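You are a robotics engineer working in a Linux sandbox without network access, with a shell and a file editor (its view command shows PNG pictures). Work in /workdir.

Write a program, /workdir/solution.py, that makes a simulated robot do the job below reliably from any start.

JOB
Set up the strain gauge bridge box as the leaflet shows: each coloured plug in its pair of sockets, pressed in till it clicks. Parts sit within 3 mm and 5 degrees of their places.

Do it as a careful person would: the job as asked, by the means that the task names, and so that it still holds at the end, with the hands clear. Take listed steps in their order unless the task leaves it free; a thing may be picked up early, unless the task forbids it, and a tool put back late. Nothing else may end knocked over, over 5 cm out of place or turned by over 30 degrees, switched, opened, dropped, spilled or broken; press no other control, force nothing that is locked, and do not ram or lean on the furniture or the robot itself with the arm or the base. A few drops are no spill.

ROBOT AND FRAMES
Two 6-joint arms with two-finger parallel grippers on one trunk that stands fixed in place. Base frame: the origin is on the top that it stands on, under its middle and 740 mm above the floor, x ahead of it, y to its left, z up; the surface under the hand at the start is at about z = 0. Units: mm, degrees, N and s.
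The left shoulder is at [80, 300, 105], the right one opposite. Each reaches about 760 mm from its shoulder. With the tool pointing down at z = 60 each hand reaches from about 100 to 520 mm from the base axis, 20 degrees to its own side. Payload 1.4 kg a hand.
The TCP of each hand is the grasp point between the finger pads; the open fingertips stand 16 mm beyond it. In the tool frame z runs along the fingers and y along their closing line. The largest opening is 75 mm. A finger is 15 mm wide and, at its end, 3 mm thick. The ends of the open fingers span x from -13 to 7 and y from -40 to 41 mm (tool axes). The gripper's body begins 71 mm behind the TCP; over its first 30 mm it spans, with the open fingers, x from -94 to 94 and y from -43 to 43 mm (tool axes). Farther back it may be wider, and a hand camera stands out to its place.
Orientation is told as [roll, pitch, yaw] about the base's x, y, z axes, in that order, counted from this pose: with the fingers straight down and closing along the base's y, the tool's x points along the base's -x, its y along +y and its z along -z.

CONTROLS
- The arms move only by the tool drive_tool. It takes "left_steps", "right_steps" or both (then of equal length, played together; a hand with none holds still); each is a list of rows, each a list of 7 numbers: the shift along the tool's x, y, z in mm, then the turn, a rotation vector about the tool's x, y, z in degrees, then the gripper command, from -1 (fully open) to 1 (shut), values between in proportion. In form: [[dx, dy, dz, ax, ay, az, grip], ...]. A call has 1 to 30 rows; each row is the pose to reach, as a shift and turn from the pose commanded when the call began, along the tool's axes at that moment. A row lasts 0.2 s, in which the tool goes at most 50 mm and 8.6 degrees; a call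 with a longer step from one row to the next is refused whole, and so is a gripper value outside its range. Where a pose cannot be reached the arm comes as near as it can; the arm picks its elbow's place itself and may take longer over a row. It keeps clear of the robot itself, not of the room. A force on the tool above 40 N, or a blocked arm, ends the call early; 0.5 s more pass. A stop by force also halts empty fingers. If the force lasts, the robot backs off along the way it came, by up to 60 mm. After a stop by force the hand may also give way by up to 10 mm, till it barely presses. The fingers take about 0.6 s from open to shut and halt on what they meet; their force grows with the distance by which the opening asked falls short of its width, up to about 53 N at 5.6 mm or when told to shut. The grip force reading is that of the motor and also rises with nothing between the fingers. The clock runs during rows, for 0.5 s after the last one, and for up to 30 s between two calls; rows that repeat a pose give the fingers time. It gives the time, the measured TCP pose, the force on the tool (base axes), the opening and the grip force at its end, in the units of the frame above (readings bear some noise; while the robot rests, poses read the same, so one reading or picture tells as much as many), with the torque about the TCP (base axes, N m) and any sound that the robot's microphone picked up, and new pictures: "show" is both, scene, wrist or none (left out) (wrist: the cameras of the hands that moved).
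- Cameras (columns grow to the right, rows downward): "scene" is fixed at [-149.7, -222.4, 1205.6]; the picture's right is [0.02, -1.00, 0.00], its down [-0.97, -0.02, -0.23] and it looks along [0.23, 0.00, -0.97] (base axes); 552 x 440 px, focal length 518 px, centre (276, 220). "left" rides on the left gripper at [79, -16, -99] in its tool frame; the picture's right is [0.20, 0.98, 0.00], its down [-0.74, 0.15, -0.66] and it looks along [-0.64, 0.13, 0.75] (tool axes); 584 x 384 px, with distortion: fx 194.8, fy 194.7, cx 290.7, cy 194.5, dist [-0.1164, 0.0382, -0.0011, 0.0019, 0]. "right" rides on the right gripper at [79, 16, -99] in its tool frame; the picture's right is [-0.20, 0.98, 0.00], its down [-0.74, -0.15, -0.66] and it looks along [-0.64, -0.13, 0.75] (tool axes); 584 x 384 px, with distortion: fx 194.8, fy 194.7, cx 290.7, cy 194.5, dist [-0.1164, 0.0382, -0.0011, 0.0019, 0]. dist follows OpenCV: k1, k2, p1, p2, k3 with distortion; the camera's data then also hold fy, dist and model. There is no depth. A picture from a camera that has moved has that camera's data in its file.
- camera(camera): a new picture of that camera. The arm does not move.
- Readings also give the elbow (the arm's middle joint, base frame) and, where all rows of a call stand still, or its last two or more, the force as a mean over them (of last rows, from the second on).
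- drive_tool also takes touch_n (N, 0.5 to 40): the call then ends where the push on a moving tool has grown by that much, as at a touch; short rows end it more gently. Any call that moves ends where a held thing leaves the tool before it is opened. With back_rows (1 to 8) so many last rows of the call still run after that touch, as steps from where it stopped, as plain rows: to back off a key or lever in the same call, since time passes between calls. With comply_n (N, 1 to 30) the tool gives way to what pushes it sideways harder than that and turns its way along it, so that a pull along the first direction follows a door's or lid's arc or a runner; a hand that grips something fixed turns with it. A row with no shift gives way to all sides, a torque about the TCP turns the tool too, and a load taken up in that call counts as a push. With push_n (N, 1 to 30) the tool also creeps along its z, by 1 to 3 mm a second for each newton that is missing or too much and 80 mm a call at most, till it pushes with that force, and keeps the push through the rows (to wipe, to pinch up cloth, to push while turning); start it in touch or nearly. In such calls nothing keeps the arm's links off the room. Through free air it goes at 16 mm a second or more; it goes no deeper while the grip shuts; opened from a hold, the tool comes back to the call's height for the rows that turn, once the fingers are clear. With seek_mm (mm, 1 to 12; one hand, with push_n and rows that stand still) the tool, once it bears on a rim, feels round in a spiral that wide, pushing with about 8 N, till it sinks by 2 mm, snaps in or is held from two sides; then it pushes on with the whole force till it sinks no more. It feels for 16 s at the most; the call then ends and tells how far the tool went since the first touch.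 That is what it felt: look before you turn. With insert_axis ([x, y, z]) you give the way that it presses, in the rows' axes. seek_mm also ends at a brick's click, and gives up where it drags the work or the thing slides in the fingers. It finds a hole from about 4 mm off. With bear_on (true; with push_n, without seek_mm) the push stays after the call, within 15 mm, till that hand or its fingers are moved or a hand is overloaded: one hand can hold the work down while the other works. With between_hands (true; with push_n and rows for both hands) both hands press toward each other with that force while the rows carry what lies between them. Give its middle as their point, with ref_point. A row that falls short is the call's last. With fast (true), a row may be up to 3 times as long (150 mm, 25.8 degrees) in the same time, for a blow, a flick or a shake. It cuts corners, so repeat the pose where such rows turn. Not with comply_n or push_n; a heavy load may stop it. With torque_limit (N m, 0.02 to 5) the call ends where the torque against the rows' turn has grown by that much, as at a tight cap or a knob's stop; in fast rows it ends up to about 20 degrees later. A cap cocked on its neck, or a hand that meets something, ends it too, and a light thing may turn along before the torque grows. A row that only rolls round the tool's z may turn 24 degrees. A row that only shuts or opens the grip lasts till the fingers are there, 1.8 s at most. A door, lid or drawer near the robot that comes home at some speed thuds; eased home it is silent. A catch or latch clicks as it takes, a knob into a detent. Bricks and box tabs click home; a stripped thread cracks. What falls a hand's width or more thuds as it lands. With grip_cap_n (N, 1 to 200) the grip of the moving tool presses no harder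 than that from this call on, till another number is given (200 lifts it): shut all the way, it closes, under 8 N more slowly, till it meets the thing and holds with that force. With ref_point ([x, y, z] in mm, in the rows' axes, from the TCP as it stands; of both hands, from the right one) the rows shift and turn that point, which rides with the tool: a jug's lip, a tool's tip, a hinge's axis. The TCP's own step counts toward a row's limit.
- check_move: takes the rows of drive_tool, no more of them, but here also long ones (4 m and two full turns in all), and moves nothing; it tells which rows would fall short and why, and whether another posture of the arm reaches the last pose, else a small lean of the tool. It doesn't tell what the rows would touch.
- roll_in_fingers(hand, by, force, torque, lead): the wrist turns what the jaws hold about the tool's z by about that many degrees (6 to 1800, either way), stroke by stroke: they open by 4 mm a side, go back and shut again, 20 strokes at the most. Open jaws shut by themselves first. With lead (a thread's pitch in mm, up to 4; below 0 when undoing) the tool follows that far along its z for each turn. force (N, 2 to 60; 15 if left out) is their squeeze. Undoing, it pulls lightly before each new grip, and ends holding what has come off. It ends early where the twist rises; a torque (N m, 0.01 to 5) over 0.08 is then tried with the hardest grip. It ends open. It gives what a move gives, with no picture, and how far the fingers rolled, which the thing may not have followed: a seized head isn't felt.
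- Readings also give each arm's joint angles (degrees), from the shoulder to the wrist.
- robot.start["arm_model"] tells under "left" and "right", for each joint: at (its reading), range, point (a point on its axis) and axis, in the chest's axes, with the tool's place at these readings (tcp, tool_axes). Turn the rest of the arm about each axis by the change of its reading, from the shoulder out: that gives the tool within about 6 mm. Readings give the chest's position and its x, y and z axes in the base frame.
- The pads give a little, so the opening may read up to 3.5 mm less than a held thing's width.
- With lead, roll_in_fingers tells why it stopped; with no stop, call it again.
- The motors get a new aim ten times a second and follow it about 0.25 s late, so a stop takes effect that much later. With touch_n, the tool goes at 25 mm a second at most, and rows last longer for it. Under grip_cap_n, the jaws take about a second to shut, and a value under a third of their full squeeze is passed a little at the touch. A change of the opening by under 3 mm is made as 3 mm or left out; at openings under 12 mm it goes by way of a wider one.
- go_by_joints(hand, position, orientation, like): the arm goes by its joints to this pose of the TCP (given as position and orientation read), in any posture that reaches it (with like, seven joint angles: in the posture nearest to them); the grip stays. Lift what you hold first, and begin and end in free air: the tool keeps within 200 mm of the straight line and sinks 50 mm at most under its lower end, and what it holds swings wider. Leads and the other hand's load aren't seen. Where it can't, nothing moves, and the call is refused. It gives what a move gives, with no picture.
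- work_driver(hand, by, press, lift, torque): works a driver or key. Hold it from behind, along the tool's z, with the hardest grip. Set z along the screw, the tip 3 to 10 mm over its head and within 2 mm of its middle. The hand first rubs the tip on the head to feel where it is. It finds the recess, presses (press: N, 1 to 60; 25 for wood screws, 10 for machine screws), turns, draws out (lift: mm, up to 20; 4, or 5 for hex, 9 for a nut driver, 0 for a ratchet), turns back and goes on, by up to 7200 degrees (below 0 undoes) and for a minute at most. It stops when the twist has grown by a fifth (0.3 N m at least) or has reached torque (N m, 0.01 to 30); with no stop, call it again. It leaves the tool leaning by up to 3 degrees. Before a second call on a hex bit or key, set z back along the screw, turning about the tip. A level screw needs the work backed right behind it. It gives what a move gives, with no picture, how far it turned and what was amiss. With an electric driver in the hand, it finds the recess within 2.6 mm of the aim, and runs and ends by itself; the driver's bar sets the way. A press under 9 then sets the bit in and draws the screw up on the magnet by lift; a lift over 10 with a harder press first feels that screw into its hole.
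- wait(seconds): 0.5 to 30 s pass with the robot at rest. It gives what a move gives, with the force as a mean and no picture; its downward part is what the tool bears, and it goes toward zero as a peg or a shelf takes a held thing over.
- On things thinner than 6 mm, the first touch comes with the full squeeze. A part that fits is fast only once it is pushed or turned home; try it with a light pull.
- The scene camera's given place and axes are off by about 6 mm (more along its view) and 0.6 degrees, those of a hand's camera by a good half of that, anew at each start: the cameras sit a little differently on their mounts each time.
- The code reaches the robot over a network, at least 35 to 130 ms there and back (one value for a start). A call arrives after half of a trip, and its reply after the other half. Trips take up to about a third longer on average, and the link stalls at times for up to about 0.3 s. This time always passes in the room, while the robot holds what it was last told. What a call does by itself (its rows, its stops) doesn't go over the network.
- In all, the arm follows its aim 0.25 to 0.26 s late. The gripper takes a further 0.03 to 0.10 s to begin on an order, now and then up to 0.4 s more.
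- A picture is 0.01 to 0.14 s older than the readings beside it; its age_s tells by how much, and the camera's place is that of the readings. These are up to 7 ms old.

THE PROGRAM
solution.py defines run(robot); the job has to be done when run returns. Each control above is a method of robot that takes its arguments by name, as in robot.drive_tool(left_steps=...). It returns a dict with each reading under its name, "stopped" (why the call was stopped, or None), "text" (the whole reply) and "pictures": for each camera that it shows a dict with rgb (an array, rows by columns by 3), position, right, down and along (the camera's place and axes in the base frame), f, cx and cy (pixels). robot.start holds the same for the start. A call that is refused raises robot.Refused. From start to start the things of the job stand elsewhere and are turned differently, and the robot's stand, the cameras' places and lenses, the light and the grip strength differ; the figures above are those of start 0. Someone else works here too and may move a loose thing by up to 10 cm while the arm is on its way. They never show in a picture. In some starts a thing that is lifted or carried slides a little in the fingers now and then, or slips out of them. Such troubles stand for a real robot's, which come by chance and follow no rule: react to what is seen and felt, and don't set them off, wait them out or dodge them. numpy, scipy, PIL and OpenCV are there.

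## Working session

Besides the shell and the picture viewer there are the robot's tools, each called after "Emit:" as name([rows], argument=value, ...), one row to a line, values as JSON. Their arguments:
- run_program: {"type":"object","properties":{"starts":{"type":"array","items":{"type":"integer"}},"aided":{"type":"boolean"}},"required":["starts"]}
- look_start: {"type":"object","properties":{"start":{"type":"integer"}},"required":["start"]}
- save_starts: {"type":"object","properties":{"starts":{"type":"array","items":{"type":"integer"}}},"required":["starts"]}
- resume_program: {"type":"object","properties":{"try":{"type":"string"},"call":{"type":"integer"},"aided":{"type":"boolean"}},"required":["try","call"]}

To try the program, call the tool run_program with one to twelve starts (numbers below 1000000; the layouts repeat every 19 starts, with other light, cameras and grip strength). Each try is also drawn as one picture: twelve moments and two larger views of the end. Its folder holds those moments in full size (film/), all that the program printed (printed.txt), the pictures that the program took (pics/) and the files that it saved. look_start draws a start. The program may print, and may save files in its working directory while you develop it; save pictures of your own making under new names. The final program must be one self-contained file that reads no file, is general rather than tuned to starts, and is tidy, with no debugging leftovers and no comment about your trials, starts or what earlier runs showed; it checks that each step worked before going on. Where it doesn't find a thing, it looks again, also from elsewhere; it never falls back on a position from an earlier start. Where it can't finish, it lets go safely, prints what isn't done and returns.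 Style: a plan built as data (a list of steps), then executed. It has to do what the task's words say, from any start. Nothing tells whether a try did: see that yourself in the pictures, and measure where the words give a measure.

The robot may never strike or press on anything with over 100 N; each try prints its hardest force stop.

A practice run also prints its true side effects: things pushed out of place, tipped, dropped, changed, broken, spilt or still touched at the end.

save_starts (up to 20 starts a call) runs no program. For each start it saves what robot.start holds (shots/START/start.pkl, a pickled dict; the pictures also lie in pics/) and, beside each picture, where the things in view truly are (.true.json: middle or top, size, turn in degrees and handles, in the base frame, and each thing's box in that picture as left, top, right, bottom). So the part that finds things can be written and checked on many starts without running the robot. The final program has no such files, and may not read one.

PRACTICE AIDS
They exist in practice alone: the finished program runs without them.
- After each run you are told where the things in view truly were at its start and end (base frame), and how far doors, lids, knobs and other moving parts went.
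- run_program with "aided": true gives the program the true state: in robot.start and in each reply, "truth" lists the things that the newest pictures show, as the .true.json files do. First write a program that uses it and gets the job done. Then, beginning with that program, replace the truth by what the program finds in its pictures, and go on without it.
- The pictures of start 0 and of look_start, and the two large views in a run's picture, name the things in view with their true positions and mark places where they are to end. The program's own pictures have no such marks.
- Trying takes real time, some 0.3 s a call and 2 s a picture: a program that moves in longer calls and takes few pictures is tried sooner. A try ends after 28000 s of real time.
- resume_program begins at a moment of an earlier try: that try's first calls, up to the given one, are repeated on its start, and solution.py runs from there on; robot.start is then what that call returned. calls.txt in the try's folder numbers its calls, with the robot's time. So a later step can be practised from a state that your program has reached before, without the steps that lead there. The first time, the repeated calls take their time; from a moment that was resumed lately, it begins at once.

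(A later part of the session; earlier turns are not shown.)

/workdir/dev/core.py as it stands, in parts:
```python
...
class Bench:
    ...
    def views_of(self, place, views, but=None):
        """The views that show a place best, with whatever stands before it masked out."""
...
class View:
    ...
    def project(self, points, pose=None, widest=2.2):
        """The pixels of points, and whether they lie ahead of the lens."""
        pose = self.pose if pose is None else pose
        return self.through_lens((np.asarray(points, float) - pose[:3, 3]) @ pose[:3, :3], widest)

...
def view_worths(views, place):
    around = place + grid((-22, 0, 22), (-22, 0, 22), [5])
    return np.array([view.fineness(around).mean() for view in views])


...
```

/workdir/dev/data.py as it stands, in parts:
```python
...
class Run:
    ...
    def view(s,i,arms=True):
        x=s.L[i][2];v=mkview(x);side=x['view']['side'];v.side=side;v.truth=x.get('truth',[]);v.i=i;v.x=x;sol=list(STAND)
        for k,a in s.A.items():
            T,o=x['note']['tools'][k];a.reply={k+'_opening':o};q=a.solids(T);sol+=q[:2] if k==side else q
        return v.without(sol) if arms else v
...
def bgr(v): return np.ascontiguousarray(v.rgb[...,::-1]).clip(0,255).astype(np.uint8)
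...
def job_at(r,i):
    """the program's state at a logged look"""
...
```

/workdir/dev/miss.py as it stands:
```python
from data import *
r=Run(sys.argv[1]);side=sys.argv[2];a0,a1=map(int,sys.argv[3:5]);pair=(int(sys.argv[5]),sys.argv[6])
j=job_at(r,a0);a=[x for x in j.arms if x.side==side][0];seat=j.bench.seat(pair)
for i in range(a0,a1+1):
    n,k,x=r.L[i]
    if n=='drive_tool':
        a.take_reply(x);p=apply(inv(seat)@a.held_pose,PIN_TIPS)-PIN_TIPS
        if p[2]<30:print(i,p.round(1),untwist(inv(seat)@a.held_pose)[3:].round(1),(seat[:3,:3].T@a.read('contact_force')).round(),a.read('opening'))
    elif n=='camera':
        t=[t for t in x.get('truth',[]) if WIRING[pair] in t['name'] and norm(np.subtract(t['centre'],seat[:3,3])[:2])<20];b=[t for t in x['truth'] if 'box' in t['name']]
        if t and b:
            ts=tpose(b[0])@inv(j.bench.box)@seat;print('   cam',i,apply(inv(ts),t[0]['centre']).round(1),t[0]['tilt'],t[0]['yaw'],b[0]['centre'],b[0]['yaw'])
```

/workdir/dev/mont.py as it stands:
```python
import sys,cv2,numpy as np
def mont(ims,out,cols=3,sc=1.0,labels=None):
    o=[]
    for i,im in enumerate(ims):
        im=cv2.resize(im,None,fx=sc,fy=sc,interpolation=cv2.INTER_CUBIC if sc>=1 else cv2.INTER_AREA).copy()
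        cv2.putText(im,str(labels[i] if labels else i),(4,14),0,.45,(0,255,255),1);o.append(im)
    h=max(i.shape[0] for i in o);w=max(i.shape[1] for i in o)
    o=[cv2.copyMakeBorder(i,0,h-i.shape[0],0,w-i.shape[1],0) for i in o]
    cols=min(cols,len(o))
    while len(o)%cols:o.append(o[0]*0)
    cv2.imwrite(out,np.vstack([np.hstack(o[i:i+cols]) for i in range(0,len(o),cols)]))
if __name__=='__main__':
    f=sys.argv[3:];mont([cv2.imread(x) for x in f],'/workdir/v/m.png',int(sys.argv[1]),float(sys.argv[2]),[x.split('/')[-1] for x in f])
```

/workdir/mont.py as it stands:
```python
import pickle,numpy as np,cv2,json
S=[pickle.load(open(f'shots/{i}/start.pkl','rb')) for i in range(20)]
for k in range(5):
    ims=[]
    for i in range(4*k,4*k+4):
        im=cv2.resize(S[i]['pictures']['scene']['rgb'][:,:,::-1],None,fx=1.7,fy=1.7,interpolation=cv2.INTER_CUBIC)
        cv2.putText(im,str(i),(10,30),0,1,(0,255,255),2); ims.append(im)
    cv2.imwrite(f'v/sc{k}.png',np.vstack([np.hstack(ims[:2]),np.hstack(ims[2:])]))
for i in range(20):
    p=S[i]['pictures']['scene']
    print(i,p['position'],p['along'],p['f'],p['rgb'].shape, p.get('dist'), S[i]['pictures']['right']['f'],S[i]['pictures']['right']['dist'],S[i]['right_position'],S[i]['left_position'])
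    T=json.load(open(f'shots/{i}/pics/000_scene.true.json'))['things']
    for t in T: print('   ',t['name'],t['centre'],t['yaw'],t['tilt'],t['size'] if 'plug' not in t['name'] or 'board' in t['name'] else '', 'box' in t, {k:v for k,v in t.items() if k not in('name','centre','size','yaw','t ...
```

```bash
cd /workdir && cat > dev/fp.py <<'EOF'
from data import *
r=Run('032_start115');j=job_at(r,586);V=[]
for i in r.cams:
    if 566<i<=586:v=r.view(i);v.table_colour=v.x['view']['tc'];V.append(v)
p=np.array([-64,-294,15.]);B=j.bench.views_of(p,V);print([v.i for v in B],view_worths(B,p),view_worths(V,p))
ims=[]
for v in (B+[r.view(1031)])[-4:]:
    im=bgr(v);cv2.circle(im,tuple(v.project(p)[0].round().astype(int).tolist()),25,(0,255,0),1);ims.append(im)
ims=(ims+[0*ims[0]]*4)[:4];cv2.imwrite('v/m.png',np.vstack([np.hstack(ims[:2]),np.hstack(ims[2:])]))
for i in range(510,533):
    t=[t['centre'] for t in r.L[i][2].get('truth',[]) if 'red' in t['name'] and t['centre'][0]>600]
    if t:print(i,r.L[i][0],t)
EOF
./py dev/fp.py; ./tr 032_start120 385 470 seek | cut -c1-130; ./py dev/miss.py 032_start120 right 400 470 2 dummy | grep -E "cam| 1[23]\.[0-9 ]\]|  [0-9]\.[0-9 ]\] \[" | cut -c1-100 | head -50
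```

```text
[570] [0.27] [0.   0.27 0.   0.   0.   0.   0.   0.   0.  ]
510 drive_tool [[661.0, -463.0, 8.0]]
511 drive_tool [[661.0, -463.0, 8.0]]
512 camera [[661.0, -463.0, 8.0]]
513 camera [[661.0, -463.0, 8.0]]
514 drive_tool [[661.0, -463.0, 8.0]]
515 drive_tool [[661.0, -463.0, 8.0]]
516 camera [[661.0, -463.0, 8.0]]
517 drive_tool [[661.0, -463.0, 8.0]]
518 camera [[661.0, -463.0, 8.0]]
519 drive_tool [[661.0, -463.0, 8.0]]
520 drive_tool [[661.0, -463.0, 8.0]]
521 drive_tool [[661.0, -463.0, 8.0]]
522 drive_tool [[661.0, -463.0, 8.0]]
523 drive_tool [[661.0, -463.0, 8.0]]
524 drive_tool [[661.0, -463.0, 8.0]]
525 drive_tool [[661.0, -463.0, 8.0]]
526 drive_tool [[661.0, -463.0, 8.0]]
527 drive_tool [[661.0, -463.0, 8.0]]
528 drive_tool [[661.0, -463.0, 8.0]]
529 drive_tool [[661.0, -463.0, 8.0]]
530 drive_tool [[699.0, -417.0, 8.0]]
531 camera [[699.0, -417.0, 8.0]]
532 wait [[699.0, -417.0, 8.0]]
[385 627s]   refit hand 0.57 [ 0.9 -0.5  0.6  0.1  0.3  0. ] err [-0.9 -0.  -0.1] tilt -0 yaw -0
[387 628s]   refit hand 0.58 [ 0.7 -0.4  0.6  0.   0.6  0.1] err [-0.7 -0.2 -0.1] tilt -1 yaw 0
[390 631s]   opening 15.2
[394 634s]   refit meas 0.66 [-0.7  0.  -0.6 -0.2 -0.9  0. ] err [-0.2 -0.1  0.3] tilt -0 yaw -1
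[395 638s] plug_in right (2, 'dummy') [  0.  -0. 180.] 52 [ 0.9 -0.  17.4]
[398 644s]   refit held 0.67 [-0.1  0.1 -0.1 -0.  -0.3 -0. ] err [ 0.1 -0.7  0.3] tilt 1 yaw -1
[398 644s]   box [ 0.2 -1.6] [-0.6  0.  -0.5]
[400 646s]   refit held 0.62 [ 0.1  0.1 -0.3 -0.  -0.6 -0. ] err [-0.7  0.5  0.4] tilt -1 yaw -1
[400 646s]   box [-0.5  0.6] [-1.2  0.6 -0.5]
[409 654s]   press [5, 11] False [-0.7 -0.2 10.8]
[411 655s]   refit held 0.62 [ 0.1  0.1 -0.3 -0.  -0.5 -0. ] err [-0.3  0.2 -0.5] tilt -1 yaw -1
[411 655s]   box [ 0.6 -0.4] [-0.6  0.2 -0.5]
[415 659s]   press [5, 11] False [ 0.4 -1.1 12.5]
[417 660s]   refit held 0.63 [ 0.1  0.  -0.2  0.  -0.6 -0.1] err [ 0.2  0.1 -0.4] tilt -1 yaw -1
[417 660s]   box [-0.2  0.4] [-0.8  0.6 -0.5]
[422 665s]   press [5, 11] False [-0.6 -0.4 11.4]
[424 666s]   refit held 0.64 [-0.1  0.1  0.1 -0.1 -0.5  0. ] err [ 0.3 -0.5 -0.3] tilt -1 yaw -0
[424 666s]   box [ 0.2 -0.6] [-0.6 -0.  -0.5]
[430 672s]   press [5, 11] False [-1.8 -1.3 11. ]
[432 673s]   refit held 0.63 [-0.1  0.1 -0.1 -0.1 -0.3  0. ] err [-0.1 -0.6 -0.2] tilt -1 yaw 0
[432 673s]   box [-0.2  0.1] [-0.7  0.1 -0.5]
[441 681s]   press [5, 11] False [-0.6 -0.3 12.8]
[443 682s]   refit held 0.63 [ 0.1  0.1 -0.1 -0.  -0.6  0. ] err [ 0.2 -0.5 -0.1] tilt -1 yaw -0
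[443 682s]   box [0.1 0. ] [-0.6  0.1 -0.5]
[452 690s]   press [5, 11] False [-1.1  0.9 12.6]
[453 692s] PRINT plug green into dummy 2: the plug may have slid in the fingers
[455 694s] inspect_held
[459 703s]   refit meas 0.77 [-0.8  0.2 -0.5  0.   1.1  0. ] err [ 1.3 -0.3  0.9] tilt -1 yaw -0
[460 708s] plug_in right (2, 'dummy') [  0.  -0. 180.] 52 [ 1.3  0.  17.9]
[462 711s]   refit held 0.65 [ 0.5  0.1  0.3  0.  -0.7 -0. ] err [0.8 0.3 0.5] tilt -0 yaw -1
[462 711s]   box [0.1 0.7] [-0.5  0.8 -0.5]
[464 713s]   refit held 0.60 [ 0.7  0.   0.3 -0.1 -1.2  0. ] err [ 0.4  0.6 -0.6] tilt -0 yaw -1
[464 713s]   box [-0.1  0.3] [-0.6  1.1 -0.5]
[469 718s]   press [5, 11] False [-0.4 -0.4  5. ]
   cam 400 [ 0.7 -1.1 20. ] 1 92.0 [248.0, -145.0, 24.0] -88.0
407 [-0.8  1.2 12.2] [ -0.   -0.  179.9] [-1.  1.  0.] 15.2
   cam 411 [-0.3 -0.  15. ] 1 92.0 [248.0, -145.0, 24.0] -88.0
413 [ 2.  -1.4 13.8] [ -0.2   0.1 179.9] [-2.  1.  3.] 15.2
414 [ 1.8 -1.9 13.1] [ -0.2   0.3 179.9] [-1.  1.  8.] 15.2
415 [ 1.6 -2.1 12.7] [ -0.1   0.4 180. ] [-1.  1. 14.] 15.2
   cam 417 [-0.3 -0.  16. ] 1 92.0 [248.0, -145.0, 24.0] -88.0
420 [-1.5 -1.2 12.5] [   0.2    0.2 -180. ] [ 3. -2.  0.] 15.2
421 [-2.1 -1.3 12.2] [  0.1   0.  180. ] [0. 1. 7.] 15.2
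   cam 424 [-0.3 -0.  15. ] 1 92.0 [248.0, -145.0, 24.0] -88.0
428 [ 1.3  2.2 13. ] [  -0.1    0.1 -179.6] [-2.  0.  3.] 15.2
   cam 432 [ 0.7  0.9 14. ] 1 91.0 [248.0, -145.0, 24.0] -88.0
439 [-3.   2.5 13.8] [  -0.1    0.2 -179.9] [-1.  0.  2.] 15.2
440 [-3.4  2.2 13.2] [  -0.9    0.5 -179.9] [-3.  2.  9.] 15.2
441 [-3.6  1.9 12.8] [  -0.9    0.5 -180. ] [ 0. -0. 14.] 15.2
   cam 443 [-0.3 -0.  14. ] 1 92.0 [248.0, -145.0, 24.0] -88.0
450 [ 2.2  2.7 13.7] [  -0.1    0.4 -179.9] [-2.  2.  6.] 15.2
451 [ 1.7  2.  13. ] [  -0.6    0.6 -180. ] [-2.  2. 10.] 15.2
452 [ 1.6  1.7 12.6] [  -0.6    0.5 -180. ] [-2.  0. 15.] 15.2
   cam 462 [-1.3  0.  48. ] 1 92.0 [248.0, -145.0, 24.0] -88.0
   cam 464 [-0.3 -0.  18. ] 1 92.0 [248.0, -145.0, 24.0] -88.0
467 [ 0.1  1.5 12. ] [  0.8   0.1 180. ] [-1.  1.  2.] 15.2
468 [-0.5  0.6  9.2] [  0.7   0.5 179.9] [-0. -1.  4.] 15.2
469 [-0.6  0.2  5.1] [  0.7   0.7 179.8] [ 1. -0.  7.] 15.2
470 [-0.8  0.   3.2] [  0.7   0.7 179.9] [-1.  1. 15.] 15.2
```

View /workdir/v/m.png

```text
The path /workdir/v/m.png does not exist. Please provide a valid path.
```

```bash
cd /workdir && cmp solution.py dev/solution_030.py && echo same; wc -l src/*.py; cat build.sh
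```

```text
same
  147 src/a_geometry.py
  101 src/b_things.py
  281 src/c_arm.py
   85 src/d_view.py
  135 src/e_sockets.py
  157 src/f_shapes.py
   80 src/g_plugs.py
  135 src/h_space.py
   49 src/i_mover.py
  340 src/j_watcher.py
  393 src/k_worker.py
   87 src/l_job.py
 1990 total
#!/bin/sh
cd /workdir; cat src/*.py > dev/core.py
```

```bash
cd /workdir && cat src/k_worker.py
```

```text
# ---------------------------------------------------------------- handling plugs

LAYING_DOWN_COST = 7.0
# Berth from other things, how much wider than the plug the fingers open, and what that costs.
PICK_MARGINS = [(6, 16, 0), (3, 12, 2), (1.5, 9, 5), (0, 7, 9)]
# Where the sockets may be beside the place that they are seen at, and from how far off they take the pins.
SEARCH_AREA, LEAD_IN = grid(range(-12, 13), range(-12, 13)) / 2, 1.9
# How near its foot an arm can still plug in, and how far the box may be slid to make that room.
LEAST_RADIUS, MOST_NUDGE, NUDGE_RUN_UP = 110.0, 38.0, 9.0
RAKE_STROKE = 50.0


@dataclass
class Pick:
    arm: Arm
    plug: Plug
    grasp: Grasp
    opening: float
    lift: np.ndarray


class Worker(Watcher):
    """Takes plugs up, passes them from hand to hand and plugs them in."""

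    def __init__(self, robot):
        super().__init__(robot)
        self.tried = []
        self.top_grasps, self.side_grasps = top_grasps(), side_grasps()
        self.meeting_poses = frame(Rotation.random(50000, 0).as_matrix(),
                                   self.rng.uniform((140, -80, 120), (340, 160, 250), (50000, 3)))

    # Choosing

    def plan_seating(self, arm, grasp, pair, leeway=4.5):
        """Which way round and from how high an arm can offer a plug in this grasp to its sockets, or None."""
        if grasp.width != FACES_APART or grasp.tool[2, 2] > -0.7:
            return None
        fallen = next((plug for plug in self.bench.loose if plug.pose[2, 3] > BOX_TOP), None)
        space = self.space(arm, grasp.width + 6, but=fallen)
        for hover, offer in itertools.product((52, 28), (np.eye(4), HALF_TURN)):
            low, entry, high = (shift(0, 0, z) @ self.bench.seat(pair) @ offer @ grasp.tool for z in (5, 18, hover))
            if arm.leeway(entry) > leeway and space.clear_line(low, high, 1):
                return offer, hover
        return None

    def picker_for(self, pair):
        """The arm that is farther from a pair of sockets, and so passes plugs to the other."""
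        return max(self.arms, key=lambda arm: norm(arm.foot - self.bench.seat(pair)[:3, 3]))

    def seating_grasps(self, taker, pair):
        """The grasps in which it is worth taking a plug over for a pair of sockets."""
        return (top for top in self.top_grasps
                if (top.cost < 2 or taker is not self.picker_for(pair)) and self.plan_seating(taker, top, pair))

    def plan_touch(self, spot, leans, but=None, moves=()):
        """An arm and its most upright pose with the shut fingertips at a spot and room for these moves, or None."""
        tools = spot @ frame(rx(leans[:, 0]) @ ry(leans[:, 1]) @ TOOL_DOWN @ rz(leans[:, 2])) @ shift(0, 0, -16)
        spaces = [self.space(arm, 0, but=but) for arm in self.arms]
        options = [(norm(lean[:2]) + 6 * bool(lean[2] % 180) + 40 / leeway, space, tool) for space in spaces
                   for lean, tool, leeway in zip(leans, tools, space.arm.leeway(tools)) if leeway > 0.5]
        for _, space, tool in sorted(options, key=lambda option: option[0]):
            if all(space.clear_line(tool, shift(*move) @ tool, 3) for move in (22 * UP, *moves)):
                return space.arm, tool
        return None

    def plan_push(self, pair):
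        """An arm and the pose in which it can bear on the top of a plug."""
        leans = grid((0, 6, -6, 12, -12), range(-32, 33, 8), range(0, 360, 30))
        if touch := self.plan_touch(self.bench.seat(pair) @ shift(0, 0, PLUG_HALF[2]), leans, but=pair):
            return touch
        raise Setback("no hand can press on the plug")

    def plan_nudge(self):
        """If free sockets are too near an arm's foot: an arm, its pose before the box, and how far to slide that."""
        bench = self.bench
        radius = min(norm((bench.seat(pair)[:3, 3] - arm.foot)[:2])
                     for pair in WIRING if pair not in bench.plugged for arm in self.arms)
        stroke = min(LEAST_RADIUS + 10 - radius, MOST_NUDGE - bench.nudged)
        leans = grid((0, 10, -10), range(-50, 51, 10), range(0, 360, 30))
        touch = stroke > 10 and self.plan_touch(bench.box @ shift(0, BOX[0, 1] - NUDGE_RUN_UP - 4, 34), leans)
        return touch and (*touch, stroke)

    def plan_rake(self, plug):
        """An arm, its pose beside a plug that cannot be gripped, and a move that shoves the plug to a better place."""
        place, ways = plug.pose[:3, 3], rz(np.arange(0, 360, 30))[:, :, 0]
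        goals = place + RAKE_STROKE * ways
        room = Obstacles(self.bench.solids(plug)[1:]).distance(goals)
        radius = np.min([norm(goals - arm.foot) for arm in self.arms], 0)
        merits = np.minimum(room, 30) - abs(radius - radius.clip(170, 490)) / 2
        leans = grid((0, 15, -15), (0, 15, -15), range(0, 360, 45))
        for way in ways[np.argsort(-merits)[:8]]:
            run_up = 18 - ((apply(plug.pose, PLUG_SKIN) - place) @ way).min()
            move = (run_up + RAKE_STROKE - 6) * way
            if touch := self.plan_touch(shift(*(place - run_up * way - 2 * UP)), leans, plug, [move]):
                return *touch, move
        self.bench.mapped = False
        raise Setback(f"no hand can get at the {plug.colour} plug")

    def plan_pick(self, plugs, pair):
        """The best way to take up one of these plugs for a pair of sockets, or None."""
        @functools.cache
        def taking(taker):
            return next(self.seating_grasps(taker, pair), None)

        @functools.cache
        def leads_on(arm, grasp):
            if grasp.width == FACES_APART:
                return self.plan_seating(arm, grasp, pair)
            taker = self.other(arm)
            return taking(taker) and gap_between_hands(arm, grasp.squeezed(), taker, taking(taker)) > 4

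        if not any(map(taking, self.arms)):
            raise Setback("no hand can reach the sockets")
        options = []
        for plug, arm in itertools.product(plugs, self.arms):
            grasps = self.top_grasps if stands(plug.pose) else self.side_grasps
            tools = plug.pose @ np.array([grasp.tool for grasp in grasps])
            leeways, steepness = arm.leeway(tools), -tools[:, 2, 2]
            costs = ([grasp.cost for grasp in grasps] + 25 / np.maximum(leeways, 1) + 40 * (0.55 - steepness).clip(0)
                     + sum(4 * np.exp(-apart(tools, tool) / 15) for tool in self.tried))
            for berth, extra, cost in PICK_MARGINS:
                spaces = {width: self.space(arm, width + extra, berth=berth, but=plug)
                          for width in (FACES_APART, SIDES_APART, ENDS_APART)}
                options += [(cost + detour + costs[i], detour, plug, grasps[i], spaces)
                            for i in np.flatnonzero((leeways > 2.5) & (steepness > 0.3))
                            for detour in (0, LAYING_DOWN_COST * (1 + 2 * stands(plug.pose)))]
        for _, detour, plug, grasp, spaces in sorted(options, key=lambda option: option[0]):
            space, tool = spaces[grasp.width], plug.pose @ grasp.tool
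            if space.clearance(tool) > 1.5 and (detour or leads_on(space.arm, grasp)):
                for lift in [UP] if stands(plug.pose) else [UP, -tool[:3, 2]]:
                    if space.clear_line(tool, shift(*50 * lift) @ tool, 1.5):
                        return Pick(space.arm, plug, grasp, space.opening, lift)
        return None

    def plan_meeting(self, giver, grasps):
        """One of these grasps for the other hand, and a pose of the plug where it can take it."""
        taker, given = self.other(giver), giver.grasp

        def comfort(arm, tools):
            return np.minimum(arm.leeway(tools), 42 - abs(arm.inverse(tools)[:, 2] - 90))

        poses = self.meeting_poses[comfort(giver, self.meeting_poses @ given.tool) > 8]
        options = []
        for taken in itertools.islice((g for g in grasps if gap_between_hands(giver, given, taker, g) > 2), 2):
            ease = np.minimum(comfort(giver, poses @ given.tool), comfort(taker, poses @ taken.tool))
            options += [(poses[i, 2, 3] / 12 - min(ease[i], 20), taken, poses[i]) for i in np.flatnonzero(ease > 8)]
        for _, taken, pose in sorted(options, key=lambda option: option[0])[:200]:
            hands = [(giver, given, pose @ given.tool), (taker, taken, pose @ taken.tool)]
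            if all(Space(arm, self.bench.solids(), 50).clear_line(tool, tool @ shift(0, 0, -60), 27)
                   and self.space(arm, grasp.width, other_tool=other_tool).clear_line(
                       tool @ shift(0, 0, -20), tool @ shift(0, 0, -60), 5)
                   for (arm, grasp, tool), (_, _, other_tool) in zip(hands, hands[::-1])):
                return taken, pose
        return None

    def plan_laying_down(self, arm, picker):
        """A pose flat on the table, clear of everything, where the picker can take the plug up well."""
        count = 30000
        poses = frame(rz(self.rng.uniform(0, 360, count)) @ rx(90),
                      self.rng.uniform((110, -250, PLUG_HALF[1]), (450, 250, PLUG_HALF[1]), (count, 3)))
        regrasp = poses @ frame(rx(-100) @ TOOL_DOWN @ rz(-90), (0, 0, -7)) @ PAD @ shift(0, 0, -2)
        if arm.grasp.tool[1, 2] > 0:
            poses = poses @ HALF_TURN
        spaces = self.space(arm, arm.grasp.width + 14, berth=5), self.space(picker, SIDES_APART + 16, berth=6)
        lowest = (apply(poses[0] @ arm.grasp.tool, spaces[0].hand)[:, 2] - spaces[0].padding).min()
        if lowest < -5:
            return None
        poses = shift(0, 0, max(1.0, 2 - lowest)) @ poses
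        room = self.bench.room_at(poses[:, :3, 3])
        ease = np.minimum(arm.leeway(poses @ arm.grasp.tool), picker.leeway(regrasp))
        merit = np.where((room > 32) & (ease > 6), np.minimum(ease, 20) + np.minimum(room, 65) / 2, 0)
        for i in np.argsort(-merit)[:min(900, np.count_nonzero(merit))]:
            if all(space.clear_line(tool, shift(0, 0, 50) @ tool, 0.5)
                   for space, tool in zip(spaces, (poses[i] @ arm.grasp.tool, regrasp[i]))):
                return poses[i]
        return None

    # Doing

    def shut_on(self, arm, plug, width):
        """Shuts the fingers and checks that they hold the plug."""
        wide = arm.opening
        arm.grip(0)
        if width == ENDS_APART and arm.read("opening") < 38:
            width -= PIN_LENGTH
        if abs(arm.read("opening") - width) > 4:
            arm.grip(wide)
            raise self.other(arm).slid() if self.other(arm).plug else self.lost(f"the {plug.colour} plug")
        arm.plug, arm.in_doubt = plug, False
        arm.grasp = arm.measured_grasp = Grasp(inv(plug.pose) @ arm.tool, width).squeezed()

    def take_up(self, pick):
        arm, plug = pick.arm, pick.plug

        def above(height):
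            return shift(*height * pick.lift) @ plug.pose @ pick.grasp.tool

        self.tried.append(above(0))
        self.park(self.other(arm))
        arm.opening = pick.opening
        self.go(arm, arm.solve(above(50)))
        views = [self.look(arm)]
        self.check_box(views[0])
        self.locate_resting(plug, views)
        arm.straight(above(24))
        trim = arm.settle(above(24), 1.2, tries=2)
        self.locate_resting(plug, views + [self.look(arm)])
        self.close_in(arm, above(0), trim)
        self.shut_on(arm, plug, pick.grasp.width)
        self.bench.loose.remove(plug)
        arm.straight(above(50))
        self.locate_held(arm)

    def hand_over(self, giver, taken, pose):
        taker, plug = self.other(giver), giver.plug
        self.go(giver, giver.solve(pose @ giver.grasp.tool))
        self.locate_held(giver)
        if gap_between_hands(giver, giver.grasp, taker, taken) < 1 or apart(giver.held_pose, pose) > 20:
            raise Setback("the grasp is not as planned")
        plug.pose, trim = giver.held_pose, 0.0
        taker.opening = taken.width + 16
        self.go(taker, taker.solve(plug.pose @ taken.tool @ shift(0, 0, -60)))
        for distance in (32, 24):
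            taker.straight(plug.pose @ taken.tool @ shift(0, 0, -distance), trim=trim)
            trim = taker.settle(plug.pose @ taken.tool @ shift(0, 0, -distance), 1.5, tries=1)
            plug.pose = self.locate_offered(giver, taker)
        self.close_in(taker, plug.pose @ taken.tool, trim)
        self.shut_on(taker, plug, taken.width)
        self.let_go(giver, 12, -50 * giver.tool[:3, 2])
        self.measure_grasp(taker, self.look(giver, at_plug=True), 1.3)

    def let_go(self, arm, extra, retreat):
        arm.plug = arm.grasp = None
        arm.grip(arm.read("opening") + extra)
        arm.straight(shift(*retreat) @ arm.tool)

    def lay_down(self, arm, pose):
        plug, tool = arm.plug, pose @ arm.grasp.tool
        self.go(arm, arm.solve(shift(0, 0, 50) @ tool))
        self.check_box(self.locate_held(arm))
        if apart(pose @ arm.grasp.tool, tool) > 5:
            raise Setback("the grasp is not as planned")
        arm.straight(tool, pace=10)
        arm.settle(tool, 2.0, tries=1)
        plug.pose = frame(pose[:3, :3], [*arm.held_pose[:2, 3], PLUG_HALF[1]])
        self.bench.loose.append(plug)
        self.let_go(arm, 14, 45 * UP)
        self.locate_resting(plug, [self.look(arm)])

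    def press(self, arm, seated, point, forces):
        """Bears down toward a pose of the tool, harder and harder; gives whether it clicked."""
        arm.sounds.clear()
        torques = np.zeros(6)
        for force in forces:
            height = arm.tool_at(arm.joints - SAG_PER_NM * torques)[2, 3] - seated[2, 3]
            if height < -6 or arm.heard_click:
                break
            torques = arm.torques(-force * UP, point)
            aim = arm.solve(shift(0, 0, min(height, 10)) @ seated) + (GIVE_PER_NM + SAG_PER_NM) * torques
            arm.drive([aim], pace=6, may_fall_short=True)
        return arm.heard_click

    def push_home(self, pair, height):
        """Presses on the top of a plug that stands so high in its sockets; gives whether it clicked."""
        arm, tool = self.plan_push(pair)
        clear, near, touching = (shift(0, 0, max(height, 5) + gap) @ tool for gap in (17, 10, 1))
        self.park(self.other(arm))
        arm.opening = 0
        self.go(arm, arm.solve(clear))
        arm.straight(near)
        arm.straight(touching, pace=3, trim=arm.settle(near, 1.0))
        clicked = self.press(arm, tool, apply(tool, 16 * UP), [6, 14, 20, 25, 29, 33])
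        arm.drive([arm.joints], pace=10)
        arm.straight(clear)
        return clicked

    def plug_in(self, arm, pair, offer, hover):
        bench, plug = self.bench, arm.plug

        def seated(x=0.0, y=0.0):
            return bench.seat(pair) @ shift(x, y, 0) @ offer @ arm.grasp.tool

        planned = seated()
        self.go(arm, arm.solve(shift(0, 0, hover) @ planned))
        view = self.locate_held(arm)
        self.check_box(view)
        self.track_box(view, pair)
        if apart(seated(), planned, 50) > 7:
            raise Setback("the grasp is not as planned")
        odds = np.exp(-norm(SEARCH_AREA) / 1.2)
        for entered in np.linspace(8, 10.5, 6):
            offset = SEARCH_AREA[((norm(SEARCH_AREA[:, None] - SEARCH_AREA) < LEAD_IN) @ odds).argmax()]
            arm.drive([arm.solve(shift(0, 0, 24) @ seated())], pace=12)
            self.track_box(self.locate_held(arm), pair)
            arm.straight(shift(0, 0, 19) @ seated(*offset), pace=6)
            trim = arm.settle(shift(0, 0, 18) @ seated(*offset), 0.7)
            arm.straight(shift(0, 0, 10) @ seated(*offset), pace=3, trim=trim)
            landing = apply(inv(bench.seat(pair)) @ arm.held_pose, PIN_TIPS)[:2]
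            clicked = self.press(arm, seated(*offset), bench.seat(pair)[:3, 3], [5, 11])
            if clicked or (arm.held_pose - bench.seat(pair))[2, 3] < entered:
                break
            odds[norm(SEARCH_AREA - landing) < LEAD_IN] *= 0.1
        else:
            arm.drive([arm.solve(shift(0, 0, hover) @ seated())], pace=12)
            raise arm.slid()
        clicked = clicked or self.press(arm, seated(*offset), bench.seat(pair)[:3, 3], [15, 19, 23, 27])
        bench.plugged[pair] = plug
        if clicked:
            bench.clicked.add(pair)
        arm.drive([arm.joints], pace=10)
        self.let_go(arm, 7, (hover - 4) * UP)

    def shove(self, arm, tool, move):
        """Shoves what is before the shut fingers along the table; the next survey shows where it got to."""
        clear, goal = shift(0, 0, 22) @ tool, shift(*move) @ tool
        self.park(self.other(arm))
        arm.opening = 0
        self.go(arm, arm.solve(clear))
        self.close_in(arm, tool, arm.settle(clear, 1.5))
        arm.straight(goal, pace=4)
        arm.settle(goal, 4, tries=6, most=15)
        arm.drive([arm.solve(tool)], pace=8)
        self.park(arm)
        self.bench.mapped = False

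    def nudge_box(self, arm, tool, stroke):
        self.bench.nudged += stroke
        self.shove(arm, tool, (NUDGE_RUN_UP + stroke) * self.bench.box[:3, 1])

    def set_aside(self, arm):
        """Lets go of the plug just above the barest part of the table, leaning so that it tips onto a face."""
        turn = TOOL_DOWN @ rx(40 * (arm.grasp.width == FACES_APART))
        depth = max(28, -apply(frame(turn) @ inv(arm.grasp.tool), PLUG_SKIN)[:, 2].min())
        tools = frame(rz(heading(GROUND - arm.foot)) @ turn, GROUND + (depth + 3) * UP)
        space = self.space(arm, arm.grasp.width + 20)
        for tool in tools[np.argsort(-self.bench.room_at(GROUND))]:
            if space.clear_line(tool, tool @ shift(0, 0, -60), 1):
                break
        else:
            raise Setback("there is no room to put the plug down")
        self.go(arm, arm.solve(tool @ shift(0, 0, -60)))
        arm.straight(tool, pace=10)
        self.let_go(arm, 20, -60 * tool[:3, 2])

    def fetch(self, plugs, pair):
        """Takes up one of these plugs, or else shoves one to where it can be taken up."""
        if pick := self.plan_pick(plugs, pair):
            self.take_up(pick)
        else:
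            self.shove(*self.plan_rake(plugs[0]))

    def change_grip(self, arm, pair):
        """Passes the plug to the other hand, or lays it down for the hand that can pass it on best."""
        if meeting := self.plan_meeting(arm, self.seating_grasps(self.other(arm), pair)):
            self.hand_over(arm, *meeting)
        elif (pose := self.plan_laying_down(arm, self.picker_for(pair))) is not None:
            self.lay_down(arm, pose)
        elif meeting := self.plan_meeting(arm, sorted(self.side_grasps, key=lambda grasp: grasp.cost)[:100]):
            self.hand_over(arm, *meeting)
        else:
            self.set_aside(arm)
            raise self.lost("the plug")

    def advance(self, pair):
        """Makes the next move that brings a plug nearer to its pair of sockets."""
        bench, arm = self.bench, next((arm for arm in self.arms if arm.plug), None)
        plugs = [plug for plug in bench.loose if plug.colour == WIRING[pair]]
        if not bench.mapped:
            self.survey()
        elif pair in bench.plugged:
            height = self.height_in(pair, [])
            if height is None:
                del bench.plugged[pair]
                raise self.lost(f"the {WIRING[pair]} plug")
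            if self.push_home(pair, height) or height < PROUD:
                bench.clicked.add(pair)
        elif arm is None and (nudge := self.plan_nudge()):
            self.nudge_box(*nudge)
        elif arm is None:
            if not plugs:
                raise self.lost(f"the {WIRING[pair]} plug")
            on_box = [plug for plug in plugs if plug.pose[2, 3] > BOX_TOP]
            self.fetch(on_box[:1] or plugs, pair)
        else:
            self.park(self.other(arm))
            if arm.in_doubt:
                self.inspect_held(arm)
            elif seating := self.plan_seating(arm, arm.grasp, pair, leeway=2):
                self.plug_in(arm, pair, *seating)
            else:
                self.change_grip(arm, pair)
```

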